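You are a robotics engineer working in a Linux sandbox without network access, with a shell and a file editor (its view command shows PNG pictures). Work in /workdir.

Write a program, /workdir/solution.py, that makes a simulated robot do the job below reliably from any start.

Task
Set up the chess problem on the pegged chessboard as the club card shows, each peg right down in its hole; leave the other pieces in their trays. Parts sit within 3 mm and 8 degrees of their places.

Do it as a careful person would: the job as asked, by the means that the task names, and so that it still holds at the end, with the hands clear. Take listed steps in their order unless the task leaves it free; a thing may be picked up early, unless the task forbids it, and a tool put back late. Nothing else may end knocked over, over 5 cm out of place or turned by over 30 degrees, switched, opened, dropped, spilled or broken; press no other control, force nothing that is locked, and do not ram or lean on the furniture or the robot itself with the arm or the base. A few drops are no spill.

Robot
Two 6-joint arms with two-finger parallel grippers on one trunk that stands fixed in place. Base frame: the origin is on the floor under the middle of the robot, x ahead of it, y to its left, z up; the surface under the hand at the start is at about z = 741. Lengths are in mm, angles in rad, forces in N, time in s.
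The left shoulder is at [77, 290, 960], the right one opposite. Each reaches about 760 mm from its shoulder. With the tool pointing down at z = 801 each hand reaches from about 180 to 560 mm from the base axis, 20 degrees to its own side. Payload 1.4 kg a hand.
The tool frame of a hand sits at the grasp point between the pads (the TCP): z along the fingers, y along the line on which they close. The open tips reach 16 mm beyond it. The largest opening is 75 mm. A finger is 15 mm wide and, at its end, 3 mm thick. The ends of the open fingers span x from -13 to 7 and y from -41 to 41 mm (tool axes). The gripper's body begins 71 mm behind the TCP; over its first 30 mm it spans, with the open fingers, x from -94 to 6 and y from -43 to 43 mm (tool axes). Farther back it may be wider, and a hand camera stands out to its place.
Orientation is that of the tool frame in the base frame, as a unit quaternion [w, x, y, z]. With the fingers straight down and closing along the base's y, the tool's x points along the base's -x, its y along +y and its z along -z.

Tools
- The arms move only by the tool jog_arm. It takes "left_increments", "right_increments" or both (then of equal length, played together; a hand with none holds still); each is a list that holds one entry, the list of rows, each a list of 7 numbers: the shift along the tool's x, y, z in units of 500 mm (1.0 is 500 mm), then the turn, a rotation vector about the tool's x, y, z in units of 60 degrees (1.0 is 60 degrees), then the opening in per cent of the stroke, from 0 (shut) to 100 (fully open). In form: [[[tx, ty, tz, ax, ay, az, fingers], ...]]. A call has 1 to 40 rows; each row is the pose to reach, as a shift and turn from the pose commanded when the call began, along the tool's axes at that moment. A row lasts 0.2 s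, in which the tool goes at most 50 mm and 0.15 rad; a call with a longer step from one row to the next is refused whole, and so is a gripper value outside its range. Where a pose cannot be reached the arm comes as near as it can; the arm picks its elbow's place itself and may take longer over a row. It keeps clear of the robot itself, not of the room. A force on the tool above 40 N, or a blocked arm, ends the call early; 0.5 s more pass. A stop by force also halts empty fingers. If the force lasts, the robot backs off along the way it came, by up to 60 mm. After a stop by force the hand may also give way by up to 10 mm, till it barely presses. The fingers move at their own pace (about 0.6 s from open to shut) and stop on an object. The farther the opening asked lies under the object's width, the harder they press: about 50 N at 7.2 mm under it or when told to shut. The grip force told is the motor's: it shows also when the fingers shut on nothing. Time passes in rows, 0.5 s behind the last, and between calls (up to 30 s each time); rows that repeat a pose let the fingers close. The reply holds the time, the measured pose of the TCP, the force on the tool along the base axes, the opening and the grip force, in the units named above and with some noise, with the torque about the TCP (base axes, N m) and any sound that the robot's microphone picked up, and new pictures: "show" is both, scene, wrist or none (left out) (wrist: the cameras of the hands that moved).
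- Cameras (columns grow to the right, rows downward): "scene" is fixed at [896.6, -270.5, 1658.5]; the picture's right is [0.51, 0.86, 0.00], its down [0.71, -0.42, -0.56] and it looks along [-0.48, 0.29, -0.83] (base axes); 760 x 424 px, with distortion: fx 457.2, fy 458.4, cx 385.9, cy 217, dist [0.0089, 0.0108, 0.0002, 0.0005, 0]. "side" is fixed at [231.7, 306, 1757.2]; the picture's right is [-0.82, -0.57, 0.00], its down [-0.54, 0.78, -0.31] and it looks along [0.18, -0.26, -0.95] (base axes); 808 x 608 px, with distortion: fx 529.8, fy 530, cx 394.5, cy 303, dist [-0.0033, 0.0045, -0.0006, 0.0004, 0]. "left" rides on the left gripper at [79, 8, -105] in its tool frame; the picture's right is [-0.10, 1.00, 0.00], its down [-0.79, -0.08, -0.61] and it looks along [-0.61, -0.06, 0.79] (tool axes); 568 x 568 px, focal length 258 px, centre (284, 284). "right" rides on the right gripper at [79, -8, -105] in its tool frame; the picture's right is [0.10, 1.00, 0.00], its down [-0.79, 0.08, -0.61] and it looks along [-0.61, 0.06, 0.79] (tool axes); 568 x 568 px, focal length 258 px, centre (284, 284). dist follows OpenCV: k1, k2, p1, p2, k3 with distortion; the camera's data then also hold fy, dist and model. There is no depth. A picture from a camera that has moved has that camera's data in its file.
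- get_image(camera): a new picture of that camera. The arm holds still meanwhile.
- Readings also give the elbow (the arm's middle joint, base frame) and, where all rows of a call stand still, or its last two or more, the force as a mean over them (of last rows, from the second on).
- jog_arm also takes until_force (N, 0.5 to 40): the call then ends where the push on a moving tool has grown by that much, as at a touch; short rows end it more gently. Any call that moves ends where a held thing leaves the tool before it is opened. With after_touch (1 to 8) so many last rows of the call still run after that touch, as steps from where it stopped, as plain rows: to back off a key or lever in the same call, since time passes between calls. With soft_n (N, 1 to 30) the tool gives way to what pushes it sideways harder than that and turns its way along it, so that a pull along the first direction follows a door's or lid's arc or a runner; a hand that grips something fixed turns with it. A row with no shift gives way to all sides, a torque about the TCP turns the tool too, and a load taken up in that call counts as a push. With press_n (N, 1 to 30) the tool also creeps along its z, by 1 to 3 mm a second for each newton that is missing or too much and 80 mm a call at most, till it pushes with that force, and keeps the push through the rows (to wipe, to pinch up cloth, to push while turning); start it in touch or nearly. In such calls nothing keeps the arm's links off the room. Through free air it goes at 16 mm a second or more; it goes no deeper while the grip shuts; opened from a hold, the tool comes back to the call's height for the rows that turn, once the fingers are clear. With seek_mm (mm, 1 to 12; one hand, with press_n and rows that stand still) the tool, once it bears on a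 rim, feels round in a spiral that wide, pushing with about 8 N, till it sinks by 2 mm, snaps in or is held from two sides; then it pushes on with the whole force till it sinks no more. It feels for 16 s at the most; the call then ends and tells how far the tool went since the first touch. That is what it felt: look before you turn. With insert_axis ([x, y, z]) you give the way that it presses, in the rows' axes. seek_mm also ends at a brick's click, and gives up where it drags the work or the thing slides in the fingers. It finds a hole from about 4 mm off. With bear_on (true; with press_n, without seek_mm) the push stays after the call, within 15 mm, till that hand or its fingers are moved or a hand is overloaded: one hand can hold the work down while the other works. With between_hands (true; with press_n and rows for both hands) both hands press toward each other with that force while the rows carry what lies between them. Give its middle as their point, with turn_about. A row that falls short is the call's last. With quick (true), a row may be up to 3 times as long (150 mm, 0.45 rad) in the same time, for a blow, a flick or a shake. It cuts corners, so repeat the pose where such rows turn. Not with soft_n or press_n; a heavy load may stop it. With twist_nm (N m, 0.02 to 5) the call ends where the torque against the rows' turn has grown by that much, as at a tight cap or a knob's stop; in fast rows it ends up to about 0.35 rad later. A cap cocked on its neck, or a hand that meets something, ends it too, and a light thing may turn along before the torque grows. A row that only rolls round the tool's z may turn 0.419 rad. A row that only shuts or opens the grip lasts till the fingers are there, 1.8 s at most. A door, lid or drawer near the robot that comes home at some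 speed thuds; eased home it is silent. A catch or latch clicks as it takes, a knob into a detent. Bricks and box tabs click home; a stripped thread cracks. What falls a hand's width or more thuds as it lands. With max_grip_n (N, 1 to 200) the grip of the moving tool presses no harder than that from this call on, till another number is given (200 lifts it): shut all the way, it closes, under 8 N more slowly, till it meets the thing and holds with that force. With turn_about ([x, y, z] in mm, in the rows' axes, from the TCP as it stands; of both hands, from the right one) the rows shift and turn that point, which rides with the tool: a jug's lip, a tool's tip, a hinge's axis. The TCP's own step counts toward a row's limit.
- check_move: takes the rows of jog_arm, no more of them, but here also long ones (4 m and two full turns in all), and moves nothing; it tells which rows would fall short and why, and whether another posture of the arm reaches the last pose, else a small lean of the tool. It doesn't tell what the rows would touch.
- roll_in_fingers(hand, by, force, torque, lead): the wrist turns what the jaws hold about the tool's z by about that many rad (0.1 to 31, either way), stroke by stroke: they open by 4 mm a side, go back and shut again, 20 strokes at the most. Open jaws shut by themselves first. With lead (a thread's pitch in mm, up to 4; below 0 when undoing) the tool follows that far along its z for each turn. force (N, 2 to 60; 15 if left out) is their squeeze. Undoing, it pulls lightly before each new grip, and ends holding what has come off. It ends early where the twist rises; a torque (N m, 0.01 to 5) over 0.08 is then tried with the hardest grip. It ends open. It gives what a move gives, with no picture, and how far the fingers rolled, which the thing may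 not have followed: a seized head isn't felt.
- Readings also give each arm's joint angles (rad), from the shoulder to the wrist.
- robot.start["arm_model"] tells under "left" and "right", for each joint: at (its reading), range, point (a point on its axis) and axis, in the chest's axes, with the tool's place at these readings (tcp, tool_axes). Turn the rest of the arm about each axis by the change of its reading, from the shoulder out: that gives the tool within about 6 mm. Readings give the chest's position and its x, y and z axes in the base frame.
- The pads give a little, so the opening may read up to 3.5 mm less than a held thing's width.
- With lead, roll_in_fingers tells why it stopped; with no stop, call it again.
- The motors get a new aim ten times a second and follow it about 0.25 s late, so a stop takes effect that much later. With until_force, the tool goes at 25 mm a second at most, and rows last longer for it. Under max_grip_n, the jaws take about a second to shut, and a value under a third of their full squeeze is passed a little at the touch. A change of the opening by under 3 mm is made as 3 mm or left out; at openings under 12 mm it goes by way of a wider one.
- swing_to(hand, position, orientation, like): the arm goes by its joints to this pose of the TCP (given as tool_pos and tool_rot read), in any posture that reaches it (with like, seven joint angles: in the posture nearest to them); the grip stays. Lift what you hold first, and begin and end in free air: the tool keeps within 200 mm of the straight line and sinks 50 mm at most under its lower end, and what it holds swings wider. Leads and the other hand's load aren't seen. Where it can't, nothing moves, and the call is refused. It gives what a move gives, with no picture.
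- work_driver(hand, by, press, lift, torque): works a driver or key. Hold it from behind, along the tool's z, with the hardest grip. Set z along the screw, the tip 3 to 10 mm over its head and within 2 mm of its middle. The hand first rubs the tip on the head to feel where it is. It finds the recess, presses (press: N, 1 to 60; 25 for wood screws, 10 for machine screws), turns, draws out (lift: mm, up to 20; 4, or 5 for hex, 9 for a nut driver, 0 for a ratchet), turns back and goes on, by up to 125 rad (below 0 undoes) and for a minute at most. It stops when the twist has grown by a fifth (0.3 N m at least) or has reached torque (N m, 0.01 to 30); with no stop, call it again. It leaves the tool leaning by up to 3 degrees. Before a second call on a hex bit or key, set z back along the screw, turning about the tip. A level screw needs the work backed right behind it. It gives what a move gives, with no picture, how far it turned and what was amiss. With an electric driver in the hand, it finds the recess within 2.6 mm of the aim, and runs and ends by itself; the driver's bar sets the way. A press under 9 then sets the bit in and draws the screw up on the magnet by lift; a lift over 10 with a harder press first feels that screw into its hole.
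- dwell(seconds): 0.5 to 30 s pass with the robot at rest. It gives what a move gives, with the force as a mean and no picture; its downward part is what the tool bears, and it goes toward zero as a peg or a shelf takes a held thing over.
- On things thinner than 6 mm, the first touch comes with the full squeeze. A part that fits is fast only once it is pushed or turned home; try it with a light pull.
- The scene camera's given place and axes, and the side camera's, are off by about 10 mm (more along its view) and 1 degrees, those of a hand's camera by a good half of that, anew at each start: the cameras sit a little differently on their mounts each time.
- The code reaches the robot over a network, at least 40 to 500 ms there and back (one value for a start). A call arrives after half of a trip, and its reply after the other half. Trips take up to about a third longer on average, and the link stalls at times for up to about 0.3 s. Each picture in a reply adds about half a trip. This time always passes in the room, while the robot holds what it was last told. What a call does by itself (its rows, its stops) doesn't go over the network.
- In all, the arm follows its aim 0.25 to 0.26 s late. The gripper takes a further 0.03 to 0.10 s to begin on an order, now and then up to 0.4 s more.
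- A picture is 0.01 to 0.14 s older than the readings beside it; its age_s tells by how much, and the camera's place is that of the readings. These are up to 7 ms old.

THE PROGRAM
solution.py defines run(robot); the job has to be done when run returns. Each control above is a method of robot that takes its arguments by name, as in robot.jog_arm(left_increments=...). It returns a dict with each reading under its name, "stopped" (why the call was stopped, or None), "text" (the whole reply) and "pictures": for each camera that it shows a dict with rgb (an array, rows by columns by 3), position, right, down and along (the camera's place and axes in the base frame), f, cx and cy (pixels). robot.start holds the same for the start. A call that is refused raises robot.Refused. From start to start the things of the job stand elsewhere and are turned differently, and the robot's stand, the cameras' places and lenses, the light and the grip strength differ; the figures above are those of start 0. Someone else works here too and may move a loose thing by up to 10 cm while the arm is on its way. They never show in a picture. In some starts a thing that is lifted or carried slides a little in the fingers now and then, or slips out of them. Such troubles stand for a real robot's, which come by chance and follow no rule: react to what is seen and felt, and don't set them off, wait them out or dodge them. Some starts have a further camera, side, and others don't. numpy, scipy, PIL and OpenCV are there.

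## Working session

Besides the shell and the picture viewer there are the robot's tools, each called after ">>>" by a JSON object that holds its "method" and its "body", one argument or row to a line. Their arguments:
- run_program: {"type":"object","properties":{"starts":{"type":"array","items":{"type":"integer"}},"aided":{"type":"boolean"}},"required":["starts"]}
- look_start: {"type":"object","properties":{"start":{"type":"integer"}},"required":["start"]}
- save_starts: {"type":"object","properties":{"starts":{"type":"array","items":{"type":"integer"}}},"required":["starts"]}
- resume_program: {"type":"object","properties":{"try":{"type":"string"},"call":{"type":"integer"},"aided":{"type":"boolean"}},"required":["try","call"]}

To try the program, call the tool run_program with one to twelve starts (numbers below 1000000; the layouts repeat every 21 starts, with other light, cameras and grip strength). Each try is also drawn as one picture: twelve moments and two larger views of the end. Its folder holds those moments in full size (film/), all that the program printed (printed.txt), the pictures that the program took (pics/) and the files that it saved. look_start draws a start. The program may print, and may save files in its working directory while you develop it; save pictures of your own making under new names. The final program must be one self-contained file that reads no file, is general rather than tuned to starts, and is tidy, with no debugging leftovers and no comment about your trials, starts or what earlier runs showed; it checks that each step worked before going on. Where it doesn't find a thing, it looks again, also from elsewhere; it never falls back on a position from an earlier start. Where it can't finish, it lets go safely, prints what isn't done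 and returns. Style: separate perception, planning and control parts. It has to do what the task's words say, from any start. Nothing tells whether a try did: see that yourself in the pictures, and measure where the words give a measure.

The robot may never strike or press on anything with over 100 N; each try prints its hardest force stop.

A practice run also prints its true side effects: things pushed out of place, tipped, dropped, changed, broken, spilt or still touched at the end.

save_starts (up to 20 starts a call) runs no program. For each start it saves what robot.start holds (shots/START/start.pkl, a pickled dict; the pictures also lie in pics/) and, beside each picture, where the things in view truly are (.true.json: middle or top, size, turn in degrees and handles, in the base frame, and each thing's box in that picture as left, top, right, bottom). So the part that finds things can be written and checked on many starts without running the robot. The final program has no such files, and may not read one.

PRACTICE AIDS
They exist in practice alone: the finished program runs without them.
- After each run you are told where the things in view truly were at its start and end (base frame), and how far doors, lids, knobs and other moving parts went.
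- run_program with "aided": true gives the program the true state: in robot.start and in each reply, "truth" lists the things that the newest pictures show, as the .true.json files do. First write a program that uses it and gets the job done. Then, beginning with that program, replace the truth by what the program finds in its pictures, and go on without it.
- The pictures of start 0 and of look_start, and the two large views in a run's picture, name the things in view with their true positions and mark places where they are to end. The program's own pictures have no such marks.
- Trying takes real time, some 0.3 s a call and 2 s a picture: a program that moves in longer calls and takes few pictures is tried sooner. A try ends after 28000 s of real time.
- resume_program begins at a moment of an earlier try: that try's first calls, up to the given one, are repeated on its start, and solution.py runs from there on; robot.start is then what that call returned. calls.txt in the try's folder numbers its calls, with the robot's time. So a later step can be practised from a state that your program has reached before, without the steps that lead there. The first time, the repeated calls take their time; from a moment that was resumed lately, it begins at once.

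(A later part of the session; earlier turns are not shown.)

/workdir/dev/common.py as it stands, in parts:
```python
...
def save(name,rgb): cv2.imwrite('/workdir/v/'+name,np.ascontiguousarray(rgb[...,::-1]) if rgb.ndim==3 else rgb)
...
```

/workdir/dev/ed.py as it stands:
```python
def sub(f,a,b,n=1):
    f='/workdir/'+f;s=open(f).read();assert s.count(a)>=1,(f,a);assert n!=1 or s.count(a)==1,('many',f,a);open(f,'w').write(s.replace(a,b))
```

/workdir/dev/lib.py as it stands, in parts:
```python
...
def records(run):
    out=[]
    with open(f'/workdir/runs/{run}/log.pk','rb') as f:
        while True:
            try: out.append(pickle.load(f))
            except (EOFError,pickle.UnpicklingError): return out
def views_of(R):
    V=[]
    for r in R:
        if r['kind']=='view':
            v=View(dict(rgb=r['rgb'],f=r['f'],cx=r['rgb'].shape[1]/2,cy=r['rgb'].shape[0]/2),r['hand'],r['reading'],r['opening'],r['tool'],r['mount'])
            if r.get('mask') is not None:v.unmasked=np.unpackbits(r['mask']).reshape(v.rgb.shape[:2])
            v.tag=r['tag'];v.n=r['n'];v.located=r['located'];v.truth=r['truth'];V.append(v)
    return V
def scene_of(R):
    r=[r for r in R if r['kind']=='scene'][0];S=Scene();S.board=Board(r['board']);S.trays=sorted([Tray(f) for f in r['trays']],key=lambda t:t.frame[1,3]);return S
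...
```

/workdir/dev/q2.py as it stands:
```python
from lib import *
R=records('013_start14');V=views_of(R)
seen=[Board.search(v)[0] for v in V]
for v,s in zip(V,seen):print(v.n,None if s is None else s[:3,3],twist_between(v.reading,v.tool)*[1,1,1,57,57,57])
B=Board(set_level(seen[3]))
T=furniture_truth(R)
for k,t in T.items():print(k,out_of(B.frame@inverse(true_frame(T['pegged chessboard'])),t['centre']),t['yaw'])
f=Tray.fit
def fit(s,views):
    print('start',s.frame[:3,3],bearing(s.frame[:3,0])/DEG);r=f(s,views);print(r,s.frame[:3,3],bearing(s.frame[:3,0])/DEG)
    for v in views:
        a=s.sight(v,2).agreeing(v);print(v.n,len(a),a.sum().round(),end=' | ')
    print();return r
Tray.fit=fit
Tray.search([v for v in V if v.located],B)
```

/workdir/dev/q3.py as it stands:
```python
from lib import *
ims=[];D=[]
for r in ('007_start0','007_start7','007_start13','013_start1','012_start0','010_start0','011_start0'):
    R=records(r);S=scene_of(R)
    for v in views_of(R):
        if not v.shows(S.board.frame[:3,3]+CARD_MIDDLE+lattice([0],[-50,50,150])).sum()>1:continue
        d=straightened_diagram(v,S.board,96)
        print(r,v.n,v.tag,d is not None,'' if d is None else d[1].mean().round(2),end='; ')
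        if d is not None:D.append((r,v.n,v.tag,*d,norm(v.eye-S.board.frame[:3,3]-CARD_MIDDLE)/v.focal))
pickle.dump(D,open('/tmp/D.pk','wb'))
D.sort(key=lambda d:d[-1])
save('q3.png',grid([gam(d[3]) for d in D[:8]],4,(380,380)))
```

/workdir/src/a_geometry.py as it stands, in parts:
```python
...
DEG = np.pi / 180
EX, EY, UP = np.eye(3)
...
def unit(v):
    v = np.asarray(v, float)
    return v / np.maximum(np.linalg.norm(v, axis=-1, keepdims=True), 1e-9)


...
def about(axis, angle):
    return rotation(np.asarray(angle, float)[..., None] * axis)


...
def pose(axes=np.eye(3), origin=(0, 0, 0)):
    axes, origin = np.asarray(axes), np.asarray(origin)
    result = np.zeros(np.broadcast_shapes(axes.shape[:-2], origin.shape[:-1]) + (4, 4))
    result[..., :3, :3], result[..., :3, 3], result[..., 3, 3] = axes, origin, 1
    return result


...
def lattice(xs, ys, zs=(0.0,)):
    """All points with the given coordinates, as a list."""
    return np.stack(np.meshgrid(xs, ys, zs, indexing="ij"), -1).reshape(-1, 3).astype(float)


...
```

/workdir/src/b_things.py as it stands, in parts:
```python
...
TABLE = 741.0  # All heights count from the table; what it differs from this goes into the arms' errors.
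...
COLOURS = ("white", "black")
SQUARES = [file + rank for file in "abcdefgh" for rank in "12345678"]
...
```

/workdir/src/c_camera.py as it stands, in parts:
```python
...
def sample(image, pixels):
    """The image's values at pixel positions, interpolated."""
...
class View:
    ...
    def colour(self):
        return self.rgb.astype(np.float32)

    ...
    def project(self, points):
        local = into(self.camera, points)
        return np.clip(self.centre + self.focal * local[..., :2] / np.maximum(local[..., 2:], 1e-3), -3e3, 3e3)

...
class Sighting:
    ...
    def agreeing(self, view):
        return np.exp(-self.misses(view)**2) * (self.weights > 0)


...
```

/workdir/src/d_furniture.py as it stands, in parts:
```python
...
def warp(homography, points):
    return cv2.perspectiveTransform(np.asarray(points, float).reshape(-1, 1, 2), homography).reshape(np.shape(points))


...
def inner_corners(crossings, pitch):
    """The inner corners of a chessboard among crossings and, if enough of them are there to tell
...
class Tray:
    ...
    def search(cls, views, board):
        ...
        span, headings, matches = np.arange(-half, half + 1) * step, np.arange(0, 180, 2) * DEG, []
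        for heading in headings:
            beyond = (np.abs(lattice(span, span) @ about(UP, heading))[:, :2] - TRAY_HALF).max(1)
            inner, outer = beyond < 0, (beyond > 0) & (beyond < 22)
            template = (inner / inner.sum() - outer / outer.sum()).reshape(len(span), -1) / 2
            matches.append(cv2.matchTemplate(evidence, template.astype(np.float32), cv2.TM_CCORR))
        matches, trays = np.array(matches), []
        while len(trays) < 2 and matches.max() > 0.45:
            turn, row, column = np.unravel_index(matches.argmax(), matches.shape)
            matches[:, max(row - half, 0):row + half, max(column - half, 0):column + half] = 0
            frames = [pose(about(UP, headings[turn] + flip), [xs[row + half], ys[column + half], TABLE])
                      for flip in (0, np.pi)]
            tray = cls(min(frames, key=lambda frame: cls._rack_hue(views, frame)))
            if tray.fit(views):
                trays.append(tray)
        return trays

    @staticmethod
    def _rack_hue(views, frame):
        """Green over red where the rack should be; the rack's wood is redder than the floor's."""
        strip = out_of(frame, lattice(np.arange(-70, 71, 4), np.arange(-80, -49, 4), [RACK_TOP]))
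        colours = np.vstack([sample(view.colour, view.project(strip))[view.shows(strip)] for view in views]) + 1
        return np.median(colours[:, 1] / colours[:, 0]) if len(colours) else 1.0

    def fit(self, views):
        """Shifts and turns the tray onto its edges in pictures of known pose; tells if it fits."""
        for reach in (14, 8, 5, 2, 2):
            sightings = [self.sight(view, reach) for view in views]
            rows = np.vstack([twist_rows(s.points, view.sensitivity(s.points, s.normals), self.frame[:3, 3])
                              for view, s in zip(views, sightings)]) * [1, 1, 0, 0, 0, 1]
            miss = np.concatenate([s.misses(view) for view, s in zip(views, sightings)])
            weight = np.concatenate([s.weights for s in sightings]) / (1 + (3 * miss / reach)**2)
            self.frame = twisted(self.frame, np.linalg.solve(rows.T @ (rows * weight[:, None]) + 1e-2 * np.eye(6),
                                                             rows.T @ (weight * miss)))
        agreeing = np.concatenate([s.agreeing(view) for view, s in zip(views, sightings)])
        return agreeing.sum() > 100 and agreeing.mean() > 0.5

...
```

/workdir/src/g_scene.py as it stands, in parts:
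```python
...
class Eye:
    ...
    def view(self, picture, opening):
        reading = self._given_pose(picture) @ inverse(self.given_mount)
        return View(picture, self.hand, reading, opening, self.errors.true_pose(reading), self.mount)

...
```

View /workdir/v/q3.png

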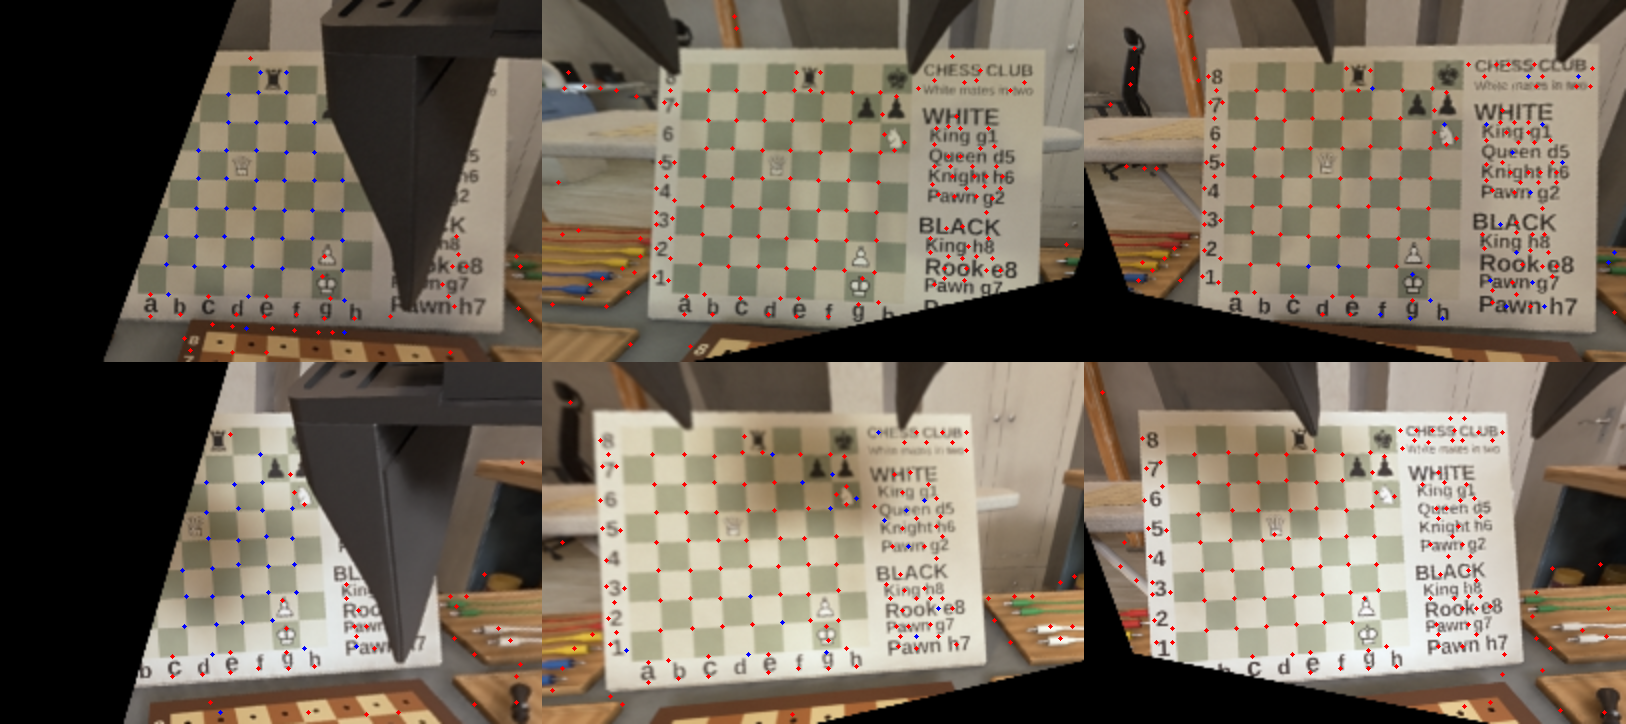

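```bash
cd /workdir/dev && export OMP_NUM_THREADS=1 OPENBLAS_NUM_THREADS=1 && cat > ../src/f_card.py <<'E'
# ======================================================================================
# Perception: the club card, which leans behind the board.
# ======================================================================================

CARD_MIDDLE = np.array([275.0, 0.0, 133.0])  # Roughly, from the board's frame along the base's axes.
CARD_UP = np.array([np.sin(29 * DEG), 0.0, np.cos(29 * DEG)])
CARD_SQUARE = 34.0
CELL = 32  # Pixels to a square of the straightened diagram.


def straightened_diagram(view, board, cell=CELL):
    """The card's diagram as if seen squarely, and where the picture shows it; or None."""
    grid = lattice(np.arange(-6 * CELL, 6 * CELL), np.arange(-10 * CELL, 8 * CELL)) * CARD_SQUARE / CELL
    plane = board.frame[:3, 3] + CARD_MIDDLE - grid[:, :2] @ [CARD_UP, EY]
    pixels = view.project(plane).reshape(12 * CELL, -1, 2)
    ramp = np.clip(np.arange(-8, 9) / 2, -1, 1).astype(np.float32)
    match = np.abs(cv2.matchTemplate(sample(view.colour.mean(2), pixels), np.outer(ramp, ramp), cv2.TM_CCOEFF_NORMED))
    peaks = np.argwhere((match == ndimage.maximum_filter(match, CELL // 2)) & (match > 0.8))
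    places, numbers = inner_corners(8.0 + peaks[np.argsort(-match[tuple(peaks.T)])], CELL)
    if numbers is None:
        return None
    quarter_turns = np.round(unit(np.linalg.lstsq(numbers - numbers.mean(0), places, rcond=None)[0]))
    corners = ((numbers - 3) @ quarter_turns + 4) * cell - 0.5
    mapping = cv2.findHomography(corners, pixels[tuple(places.astype(int).T)])[0]
    if mapping is None:
        return None
    pixels = warp(mapping, lattice(range(8 * cell), range(8 * cell))[:, :2]).reshape(8 * cell, -1, 2)
    return sample(view.colour, pixels), sample(view.unmasked, pixels) > 0
E
sed -i "s/^        print(r,v.n.*/        print(v.tag[:4],int(d is not None),end=';')/" q3.py; cat >> q3.py <<'E'
G=[]
for sq in 'g1 d5 h6 g2 h8 e8 g7 h7'.split():
    f,k=ord(sq[0])-97,8-int(sq[1]);s=np.s_[96*k:96*k+96,96*f:96*f+96]
    L=[d[3][s]/np.median(d[3][d[4]],axis=0) for d in D if d[4][s].all()][:7]
    m=np.mean(L,0).astype('f4');m=m+1.5*(m-cv2.GaussianBlur(m,(0,0),4));im=cv2.resize(np.clip(m*160,0,255).astype('u1'),(384,384),interpolation=cv2.INTER_CUBIC)
    for a in range(0,384,48):
        for b in range(0,384,48):cv2.circle(im,(a,b),1,(255,0,0),-1)
    G.append(im)
save('q3.png',grid(G,4))
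E
python q3.py
```

```text
over 0;over 1;over 0;over 0;over 1;over 0;surv 1;surv 0;blac 1;card 1;surv 1;surv 0;whit 0;whit 0;whit 0;card 1;over 1;over 1;over 1;over 1;surv 0;surv 0;surv 1;blac 0;card 1;surv 0;surv 0;surv 0;whit 1;card 1;over 1;over 0;over 0;over 0;over 1;over 0;over 0;over 1;surv 1;card 1;surv 1;surv 0;whit 0;whit 0;whit 1;card 1;over 1;over 0;over 1;over 1;surv 1;surv 0;surv 1;surv 1;exam 0;set 0;aim 1;aim 1;aim 1;aim 1;aim 1;set 0;set 0;set 0;set 0;set 0;set 0;set 0;set 0;set 0;set 0;set 0;set 0;set 0;set 0;set 0;set 0;set 0;set 0;exam 1;exam 1;exam 1;exam 1;exam 1;exam 1;abov 1;abov 1;over 1;in 1;arc 1;arc 1;arc 1;arc 1;down 1;end 1;hove 0;clos 1;lift 1;
```

View /workdir/v/q3.png

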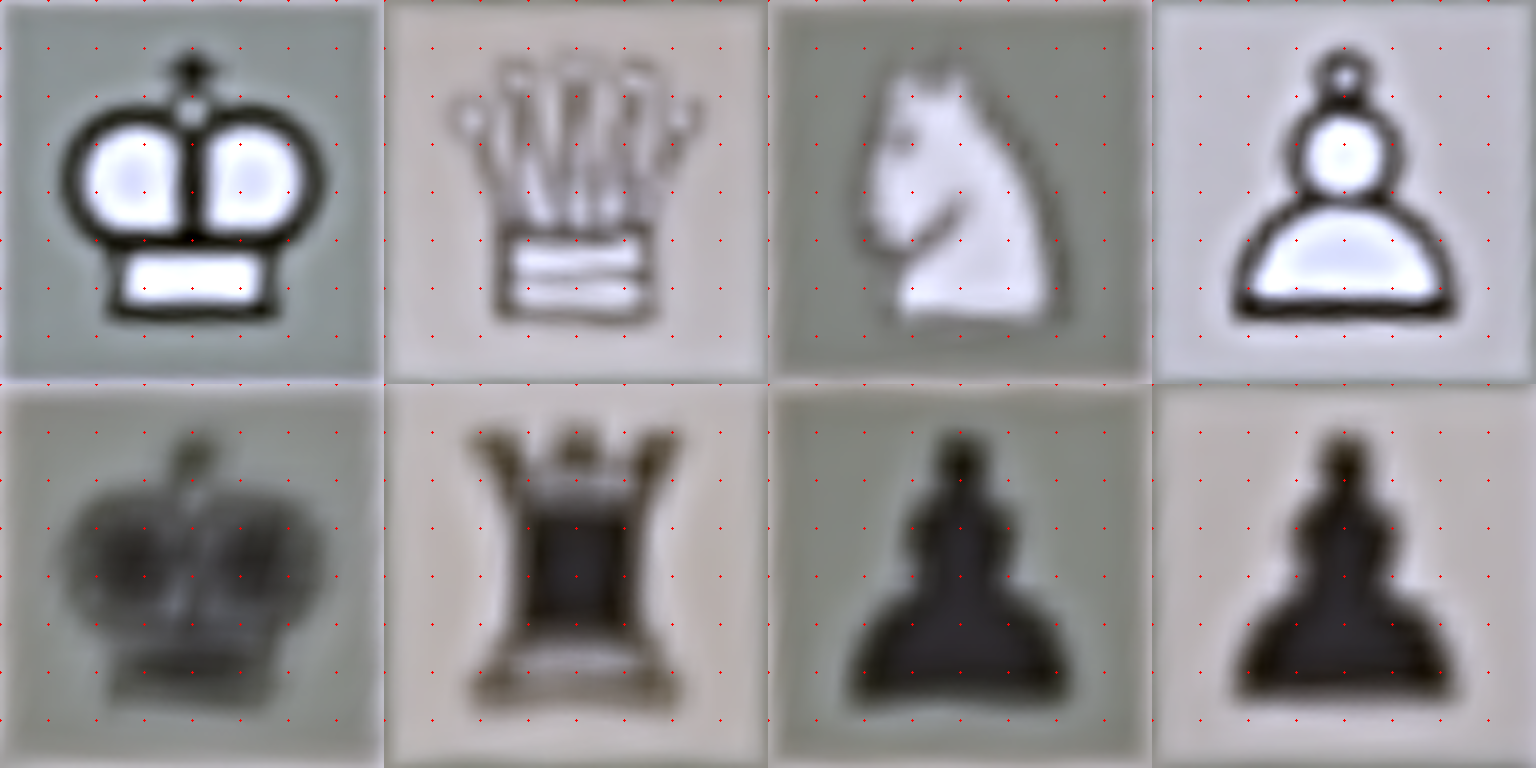

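```bash
cd /workdir/dev && export OMP_NUM_THREADS=1 OPENBLAS_NUM_THREADS=1 && cat > ../src/f_card.py <<'E'
# ======================================================================================
# Perception: the club card, which leans behind the board.
# ======================================================================================

def symmetric(*halves):
    """Outlines made from their right halves."""
    return [half + [(-x, y) for x, y in half[::-1]] for half in halves]


# The parts of the printed chess figures: x from a square's middle, y from its top, 32 to a square.
FIGURES = {
    "king": symmetric([(0, 4.5), (1, 5.8), (0, 7), (1.2, 9.3), (0, 11), (0, 20.2)], [(6.5, 20.2), (6.3, 26)],
                      [(0, 11), (2, 9.7), (5, 9.3), (8.5, 11), (10.3, 14.5), (9, 18), (6.5, 20.2)]),
    "queen": symmetric([(0, 5.5), (1.5, 17), (5, 6.5), (4.3, 17), (9, 9.5), (6, 19.3)],
                       [(6, 19.3), (6, 23)], [(6, 23), (6, 26.3)]),
    "bishop": symmetric([(0, 4), (1.5, 5.5), (0, 7), (4.5, 12), (5, 15.5), (3, 19)], [(3, 19), (3.7, 22.5)],
                        [(1.5, 22.5), (9.5, 24.5), (9.5, 26.7), (0, 25.5)]),
    "rook": symmetric([(1.3, 4), (1.3, 6.3), (5.5, 6.3), (5.5, 4), (8.3, 4), (6.3, 8.5)], [(5, 10.3), (5, 21.3)],
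                      [(7.5, 24), (8.3, 24.7), (8.3, 26.7)]),
    "pawn": symmetric([(1, 4.7), (1.8, 6.4), (1, 8.5)], [(1.5, 9), (3.6, 11), (4, 14), (2, 16.7)],
                      [(2.5, 16.7), (6, 19), (8, 22.5), (8.5, 25.8)]),
    "knight": [[(-5.5, 5.3), (-2.7, 6.2), (0, 4.8), (1.7, 8.5), (5, 12.5), (7.3, 18), (8.3, 26.7), (-5.7, 26.7),
                (-5, 22.5), (-0.3, 17.3), (-4, 21.3), (-7, 21), (-8.3, 18), (-6.7, 10)]]}


class Card:
    """Gathers pictures of the card's diagram and reads the problem from them."""

    MIDDLE = np.array([275.0, 0.0, 133.0])  # Roughly, from the board's frame along the base's axes.
    UPWARD = np.array([np.sin(29 * DEG), 0.0, np.cos(29 * DEG)])
    CELL, CELL_SIZE = 32, 34.0  # A square of the diagram, in pixels of the straightened picture and in mm.

    def __init__(self, board):
        self.middle = board.frame[:3, 3] + self.MIDDLE
        self.patches = {square: [] for square in SQUARES}

    def _diagram_pixels(self, view):
        """For each pixel of the straightened diagram, its place in a view; None if it isn't found."""
        cell = self.CELL
        grid = lattice(np.arange(-6 * cell, 6 * cell), np.arange(-10 * cell, 8 * cell))[:, :2] * self.CELL_SIZE / cell
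        pixels = view.project(self.middle - grid @ [self.UPWARD, EY]).reshape(12 * cell, -1, 2)
        ramp = np.clip(np.arange(-8, 9) / 2, -1, 1).astype(np.float32)
        match = np.abs(cv2.matchTemplate(sample(view.colour.mean(2), pixels), np.outer(ramp, ramp), cv2.TM_CCOEFF_NORMED))
        peaks = np.argwhere((match == ndimage.maximum_filter(match, cell // 2)) & (match > 0.8))
        places, numbers = inner_corners(8.0 + peaks[np.argsort(-match[tuple(peaks.T)])], cell)
        if numbers is None:
            return None
        quarter_turns = np.round(unit(np.linalg.lstsq(numbers - numbers.mean(0), places, rcond=None)[0]))
        mapping = cv2.findHomography(((numbers - 3) @ quarter_turns + 4) * cell - 0.5, pixels[tuple(places.astype(int).T)])[0]
        return None if mapping is None else warp(mapping, np.indices((8 * cell, 8 * cell)).transpose(1, 2, 0))

    def take_in(self, view):
        pixels, cell = self._diagram_pixels(view), self.CELL
        for square in SQUARES if pixels is not None else ():
            top, left = (8 - int(square[1])) * cell, (ord(square[0]) - ord("a")) * cell
            inner = pixels[top + 3:top + cell - 3, left + 3:left + cell - 3]
            if sample(view.unmasked, inner).all():
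                patch = sample(view.colour, inner).mean(2)
                self.patches[square].append(patch.ravel() / np.median(patch[:, [0, -1]]))

    @cached_property
    def _patterns(self):
        """Each figure at some offsets and blurs, as terms of a patch: light, then filling and lines."""
        span, patterns = np.arange(3, self.CELL - 3), []
        places = lattice(span, span)[:, 1::-1]
        for (kind, parts), blur in itertools.product(FIGURES.items(), (0.7, 1.2, 1.8)):
            outlines = [np.int32(np.round(8 * np.add(part, [self.CELL / 2, 0]))) for part in parts]
            filling, lines = np.zeros((2, 8 * self.CELL, 8 * self.CELL), np.float32)
            drawing = np.dstack([cv2.fillPoly(filling, outlines, 1), cv2.polylines(lines, outlines, True, 1, 8)])
            drawing = cv2.GaussianBlur(drawing, (0, 0), 8 * blur)
            for offset in lattice(*[[-0.8, 0, 0.8]] * 2)[:, :2]:
                patterns.append((kind, np.c_[np.ones(len(places)), places, sample(drawing, 8 * (places + offset + 0.5))]))
        return patterns

    def _figure(self, patch):
        """The colour and kind of the figure in a patch, or None; and how clearly it is that."""
        light = self._patterns[0][1][:, :3]
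        unevenness = np.std(patch - light @ np.linalg.lstsq(light, patch, rcond=None)[0])
        misfits = {}
        for kind, terms in self._patterns:
            weights = np.linalg.solve(terms.T @ terms, terms.T @ patch)
            name = "black" if weights[3] < -0.3 else "white", kind
            misfits[name] = min(misfits.get(name, np.inf), np.hypot(np.std(patch - terms @ weights), 0.015))
        misfits[None] = unevenness * 0.7
        first, second = sorted(misfits, key=misfits.get)[:2]
        return first, misfits[second] / misfits[first]

    def read(self, clarity):
        """The figures by their squares, or None if any square isn't seen with that clarity."""
        if not all(self.patches.values()):
            return None
        figures = {square: self._figure(np.mean(patches, 0)) for square, patches in self.patches.items()}
        problem = {square: name for square, (name, _) in figures.items() if name}
        kings = sorted(colour for colour, kind in problem.values() if kind == "king")
        return problem if kings == sorted(COLOURS) and min(clear for _, clear in figures.values()) > clarity else None
E
cat > q3.py <<'E'
from lib import *
P={'g1':('white','king'),'d5':('white','queen'),'h6':('white','knight'),'g2':('white','pawn'),'h8':('black','king'),'e8':('black','rook'),'g7':('black','pawn'),'h7':('black','pawn')}
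def rep(c,t):
    F={s:c._figure(np.mean(p,0)) for s,p in c.patches.items() if p}
    if F:print(t,len(F),'wrong',[(s,f[0],round(f[1],2)) for s,f in F.items() if f[0]!=P.get(s)],' '.join(f'{F[s][1]:.2f}' if s in F else '----' for s in P),'empty %.2f'%min(f[1] for s,f in F.items() if s not in P))
for r in sys.argv[1:]:
    R=records(r);S=scene_of(R);C=Card(S.board)
    for v in views_of(R):
        if v.tag not in('card','arc'):continue
        c=Card(S.board);c.take_in(v);C.take_in(v);rep(c,f'  {v.n} {v.tag}')
    rep(C,r)
E
python q3.py 007_start{0,7,13} 012_start0; sed -i "s/('card','arc')/('over',)/" q3.py; python q3.py 007_start{0,7,13,2,5,9,12,19} | grep ^0;  sed -i "s/('over',)/('card',)/" q3.py
```

```text
  44 card 62 wrong [('d5', None, np.float64(1.03))] 1.71 1.03 2.36 2.59 ---- 1.50 2.72 2.83 empty 1.88
  79 card 63 wrong [('d5', None, np.float64(1.1))] 1.72 1.10 2.03 2.56 1.20 1.33 2.26 2.61 empty 1.52
007_start0 64 wrong [('d5', None, np.float64(1.01))] 1.75 1.01 2.31 2.81 1.20 1.55 2.63 2.97 empty 2.67
  48 card 62 wrong [] 1.56 1.09 1.92 2.02 1.46 1.65 2.65 3.00 empty 1.77
  87 card 62 wrong [('d5', None, np.float64(1.07))] 1.79 1.07 1.85 2.46 1.20 ---- 2.39 2.37 empty 1.59
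007_start7 64 wrong [] 1.78 1.04 2.26 2.39 1.35 1.65 3.06 3.32 empty 2.03
  48 card 63 wrong [] 1.71 1.08 2.04 2.41 ---- 1.25 2.88 2.68 empty 2.35
  87 card 63 wrong [] 1.73 1.02 1.95 2.26 1.42 1.29 2.91 2.75 empty 2.13
007_start13 64 wrong [] 1.74 1.11 2.05 2.35 1.42 1.38 3.23 2.98 empty 2.74
  85 arc 61 wrong [('d5', None, np.float64(1.07))] 1.63 1.07 ---- 1.61 ---- 1.43 2.07 ---- empty 2.08
  88 arc 62 wrong [('d5', None, np.float64(1.14))] 1.69 1.14 2.11 1.93 ---- 1.41 2.54 ---- empty 2.34
  91 arc 63 wrong [('d5', None, np.float64(1.05))] 1.62 1.05 2.03 1.72 ---- 1.36 2.11 2.09 empty 2.06
  94 arc 64 wrong [('d5', None, np.float64(1.1))] 1.73 1.10 2.24 1.55 1.21 1.37 2.11 2.08 empty 1.79
012_start0 64 wrong [('d5', None, np.float64(1.01))] 1.74 1.01 2.32 2.27 1.21 1.58 2.73 2.62 empty 2.32
007_start0 55 wrong [] 1.98 1.05 ---- 2.93 ---- 1.70 ---- ---- empty 2.25
007_start7 64 wrong [] 2.08 1.08 2.23 2.30 1.46 1.54 3.13 2.88 empty 3.74
007_start13 59 wrong [] 2.05 1.13 2.40 2.61 1.53 1.65 3.02 2.66 empty 2.55Traceback (most recent call last):
  File "/workdir/dev/q3.py", line 7, in <module>
    R=records(r);S=scene_of(R);C=Card(S.board)
                   ~~~~~~~~^^^
  File "/workdir/dev/lib.py", line 26, in scene_of
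    r=[r for r in R if r['kind']=='scene'][0];S=Scene();S.board=Board(r['board']);S.trays=sorted([Tray(f) for f in r['trays']],key=lambda t:t.frame[1,3]);return S
      ~~~~~~~~~~~~~~~~~~~~~~~~~~~~~~~~~~~~^^^
IndexError: list index out of range
```

```bash
cd /workdir/dev && export OMP_NUM_THREADS=1 OPENBLAS_NUM_THREADS=1 && cat > q4.py <<'E'
from lib import *
from scipy.optimize import minimize
PS={}
for r in ('007_start0','007_start7','007_start13','012_start0'):
    R=records(r);S=scene_of(R);C=Card(S.board)
    for v in views_of(R):
        if v.tag in('card','arc'):C.take_in(v)
    L=C._patterns[0][1][:,:3];u={}
    for s,p in C.patches.items():
        p=np.mean(p,0);PS.setdefault(s,[]).append(p);u[s]=np.std(p-L@np.linalg.lstsq(L,p,rcond=None)[0])
    print([(s,round(float(u[s]),3)) for s in sorted(u,key=u.get)[-11:-5]])
span=np.arange(3,29);places=lattice(span,span)[:,1::-1]
def terms(parts,blur=1.0):
    outlines=[np.int32(np.round(8*np.add(part,[16,0]))) for part in parts];f,l=np.zeros((2,256,256),np.float32)
    d=cv2.resize(np.dstack([cv2.fillPoly(f,outlines,1),cv2.polylines(l,outlines,True,1,8)]),(32,32),interpolation=cv2.INTER_AREA)
    return np.c_[np.ones(len(places)),places,cv2.GaussianBlur(d,(0,0),blur)[3:-3,3:-3].reshape(-1,2)]
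def mis(parts,sq):
    T=terms(parts);Y=np.array(sum((PS[s] for s in sq),[])).T;return (np.std(Y-T@np.linalg.lstsq(T,Y,rcond=None)[0],0)/np.std(Y-L@np.linalg.lstsq(L,Y,rcond=None)[0],0)).mean()
def opt(halves,sq):
    H=[[list(p) for p in h] for h in halves];H0=np.array(sum(H,[]),float)
    cost=lambda:mis(symmetric(*[[tuple(p) for p in h] for h in H]),sq)+0.002*np.sum((np.array(sum(H,[]))-H0)**2)
    best=cost();print(best)
    for it in range(5):
        for h in H:
            for p in h:
                for k in (0,1):
                    for d in (.5,-.5):
                        p[k]+=d;c=cost()
                        if c<best and p[0]>=0:best=c
                        else:p[k]-=d
    print(best,[[tuple(p) for p in h] for h in H])
opt([[(0,7),(0,14),(1.5,18),(4,13),(4.5,7.5),(4,13),(4.5,17),(8.5,11),(6,19.5)],[(6,19.5),(6,23)],[(6,23),(6,26.5)]],['d5'])
opt([[(0,6.5),(1.5,18),(4.5,7.5),(4.5,17),(8.5,11),(6,19.5)],[(6,19.5),(6,23)],[(6,23),(6,26.5)]],['d5'])
opt([[(0,6.5),(0,19.5),(3,19.5),(4.5,7.5),(3,19.5),(5.5,19.5),(8.5,11),(5.5,19.5)],[(6,19.5),(6,23)],[(6,23),(6,26.5)]],['d5'])
opt([[(1.5,4),(1.5,6.5),(5.5,6.5),(5.5,4),(8.5,4),(6.5,8.5)],[(5,10.5),(5,21.5)],[(7.5,24),(8.5,24.5),(8.5,26.5)]],['e8'])
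E
python q4.py
```

```text
[('g3', 0.009), ('h2', 0.009), ('e1', 0.009), ('d5', 0.093), ('g2', 0.194), ('h8', 0.24)]
[('e6', 0.009), ('b8', 0.01), ('c8', 0.014), ('d5', 0.079), ('g2', 0.133), ('g1', 0.187)]
[('c1', 0.008), ('a1', 0.008), ('c5', 0.009), ('d5', 0.078), ('g2', 0.147), ('h8', 0.219)]
[('c1', 0.008), ('f1', 0.008), ('d2', 0.011), ('d5', 0.091), ('g2', 0.158), ('h8', 0.22)]
0.6800486914150682
0.5304247431366456 [[(0.0, 6.0), (0.0, 13.5), (1.5, 18.0), (3.5, 12.5), (5.5, 6.5), (3.5, 13.0), (5.5, 18.5), (8.5, 10.5), (5.0, 20.0)], [(5.5, 19.0), (6.5, 23.0)], [(5.0, 23.0), (6.5, 26.0)]]
0.6764881039864328
0.5461820903037405 [[(0.0, 6.0), (1.5, 18.5), (5.0, 6.5), (4.5, 18.5), (8.5, 11.0), (5.0, 20.0)], [(5.5, 19.0), (6.5, 23.0)], [(5.0, 23.0), (6.5, 26.0)]]
0.5732923816954854
0.5357594962900633 [[(0.0, 6.0), (0.0, 20.0), (3.0, 19.5), (5.0, 6.5), (3.0, 19.5), (5.0, 20.5), (8.5, 10.0), (5.5, 19.5)], [(6.0, 19.5), (6.5, 23.0)], [(5.0, 23.0), (6.5, 26.0)]]
0.38011611748563984
0.2467737711643952 [[(2.0, 4.0), (0.5, 7.5), (5.5, 6.5), (5.5, 4.0), (8.5, 4.0), (6.5, 8.5)], [(5.5, 9.5), (5.5, 22.5)], [(7.5, 24.5), (8.5, 24.0), (8.5, 26.0)]]
```

```bash
cd /workdir/dev && export OMP_NUM_THREADS=1 OPENBLAS_NUM_THREADS=1 && cat > e1.py <<'E'
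from ed import sub
f='src/f_card.py'
sub(f,'''symmetric([(0, 5.5), (1.5, 17), (5, 6.5), (4.3, 17), (9, 9.5), (6, 19.3)],
                       [(6, 19.3), (6, 23)], [(6, 23), (6, 26.3)]),''','''symmetric([(0, 6), (1.5, 18.5), (5, 6.5), (4.5, 18.5), (8.5, 11), (5, 20)],
                       [(5.5, 19), (6.5, 23)], [(5.5, 23), (6.5, 26)]),''')
sub(f,'''symmetric([(1.3, 4), (1.3, 6.3), (5.5, 6.3), (5.5, 4), (8.3, 4), (6.3, 8.5)], [(5, 10.3), (5, 21.3)],
                      [(7.5, 24), (8.3, 24.7), (8.3, 26.7)]),''','''symmetric([(2, 4), (1, 7), (5.5, 6.5), (5.5, 4), (8.5, 4), (6.5, 8.5)], [(5.5, 9.5), (5.5, 22.5)],
                      [(8, 24), (8.5, 26)]),''')
sub(f,'''        misfits = {}
''','''        if unevenness < self.BLANK:
            return None, self.BLANK / (unevenness + 0.01)
        misfits = {}
''')
sub(f,'''        misfits[None] = unevenness * 0.7
''','''        misfits[None] = unevenness * 0.85
''')
sub(f,'''
    def __init__(self, board):''','''    BLANK = 0.035  # An empty square's brightness varies by less than this share.

    def __init__(self, board):''')
f='src/d_furniture.py'
sub(f,'''            turn, row, column = np.unravel_index(matches.argmax(), matches.shape)
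            matches[:, max(row - half, 0):row + half, max(column - half, 0):column + half] = 0
            frames = [pose(about(UP, headings[turn] + flip), [xs[row + half], ys[column + half], TABLE])
                      for flip in (0, np.pi)]
            tray = cls(min(frames, key=lambda frame: cls._rack_hue(views, frame)))
            if tray.fit(views):
                trays.append(tray)
        return trays
''','''            best, row, column = np.unravel_index(matches.argmax(), matches.shape)
            apart = np.abs(np.indices(matches.shape[1:]).T - [row, column]).max(-1).T
            crosswise, guesses = np.cos(2 * (headings - headings[best])) < 0, []
            for turns in (~crosswise, crosswise):
                turn, row, column = np.unravel_index(np.argmax(matches * (apart < 14) * turns[:, None, None]), matches.shape)
                frames = [pose(about(UP, headings[turn] + flip), [xs[row + half], ys[column + half], TABLE])
                          for flip in (0, np.pi)]
                guesses.append(cls(min(frames, key=lambda frame: cls._rack_hue(views, frame))))
            agreements = [guess.fit(views) for guess in guesses]
            if max(agreements) > 0.5:
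                trays.append(guesses[np.argmax(agreements)])
            matches[:, apart < half] = 0
        return trays
''')
sub(f,'''"""Shifts and turns the tray onto its edges in pictures of known pose; tells if it fits."""''','''"""Shifts and turns the tray onto its edges in pictures of known pose; tells how well it fits."""''')
sub(f,"return agreeing.sum() > 100 and agreeing.mean() > 0.5","return agreeing.sum() / max(len(agreeing), 200)")
E
python e1.py; python q3.py 007_start{0,7,13} 012_start0;  sed -i 's/Board.search(v)\[0\]/Board.search(v)/; s/^T=furn/print(bearing(B.frame[:3,0])\/DEG);T=furn/' q2.py; python q2.py | tail -16
```

```text
  44 card 62 wrong [] 2.08 1.40 2.31 3.15 ---- 1.87 2.72 2.83 empty 1.52
  79 card 63 wrong [] 2.09 1.26 1.97 3.11 1.40 1.66 2.26 2.61 empty 1.28
007_start0 64 wrong [] 2.12 1.46 2.25 3.42 1.40 2.26 2.63 2.97 empty 1.82
  48 card 62 wrong [] 1.89 1.45 1.81 2.45 1.74 1.77 2.65 3.00 empty 1.43
  87 card 62 wrong [] 2.17 1.32 1.84 2.99 1.29 ---- 2.39 2.37 empty 1.38
007_start7 64 wrong [] 2.16 1.50 2.20 2.90 1.53 1.77 3.06 3.32 empty 1.48
  48 card 63 wrong [] 2.08 1.41 1.95 2.92 ---- 1.53 2.88 2.68 empty 1.68
  87 card 63 wrong [] 2.10 1.37 1.87 2.74 1.66 1.64 2.91 2.75 empty 1.52
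007_start13 64 wrong [] 2.11 1.51 1.95 2.86 1.66 1.94 3.23 2.98 empty 1.86
-83.62004451741424
pegged chessboard [555.99  31.96 752.  ] -86.0
black chessmen tray [ 582.81 -276.2   750.  ] -85.0
white chessmen tray [502.37 359.01 750.  ] -85.0
start [ 585.   -278.04  741.  ] -83.99999999999997
0.8199954459125852 [ 582.75 -277.27  741.  ] -82.8748790425282
3 25 22.0 | 5 150 143.0 | 7 205 181.0 | 9 224 201.0 | 14 211 145.0 | 16 138 92.0 | 18 31 24.0 | 
start [ 560.   -303.04  741.  ] -171.99999999999997
0.37814833997556624 [ 561.02 -305.01  741.  ] -172.85979803150855
3 9 5.0 | 5 131 43.0 | 7 213 80.0 | 9 216 87.0 | 14 221 77.0 | 16 113 41.0 | 18 21 14.0 | 
start [475.   361.96 741.  ] 8.0
0.3636046518458314 [474.49 379.64 741.  ] 7.236200076122139
3 179 67.0 | 5 125 41.0 | 7 66 27.0 | 9 0 0.0 | 14 57 23.0 | 16 152 48.0 | 18 226 87.0 | 
start [500.   356.96 741.  ] -82.0
0.8445575576403199 [502.24 358.25 741.  ] -82.70910152657625
3 200 181.0 | 5 164 139.0 | 7 75 61.0 | 9 0 0.0 | 14 73 58.0 | 16 168 130.0 | 18 216 186.0 | 
```

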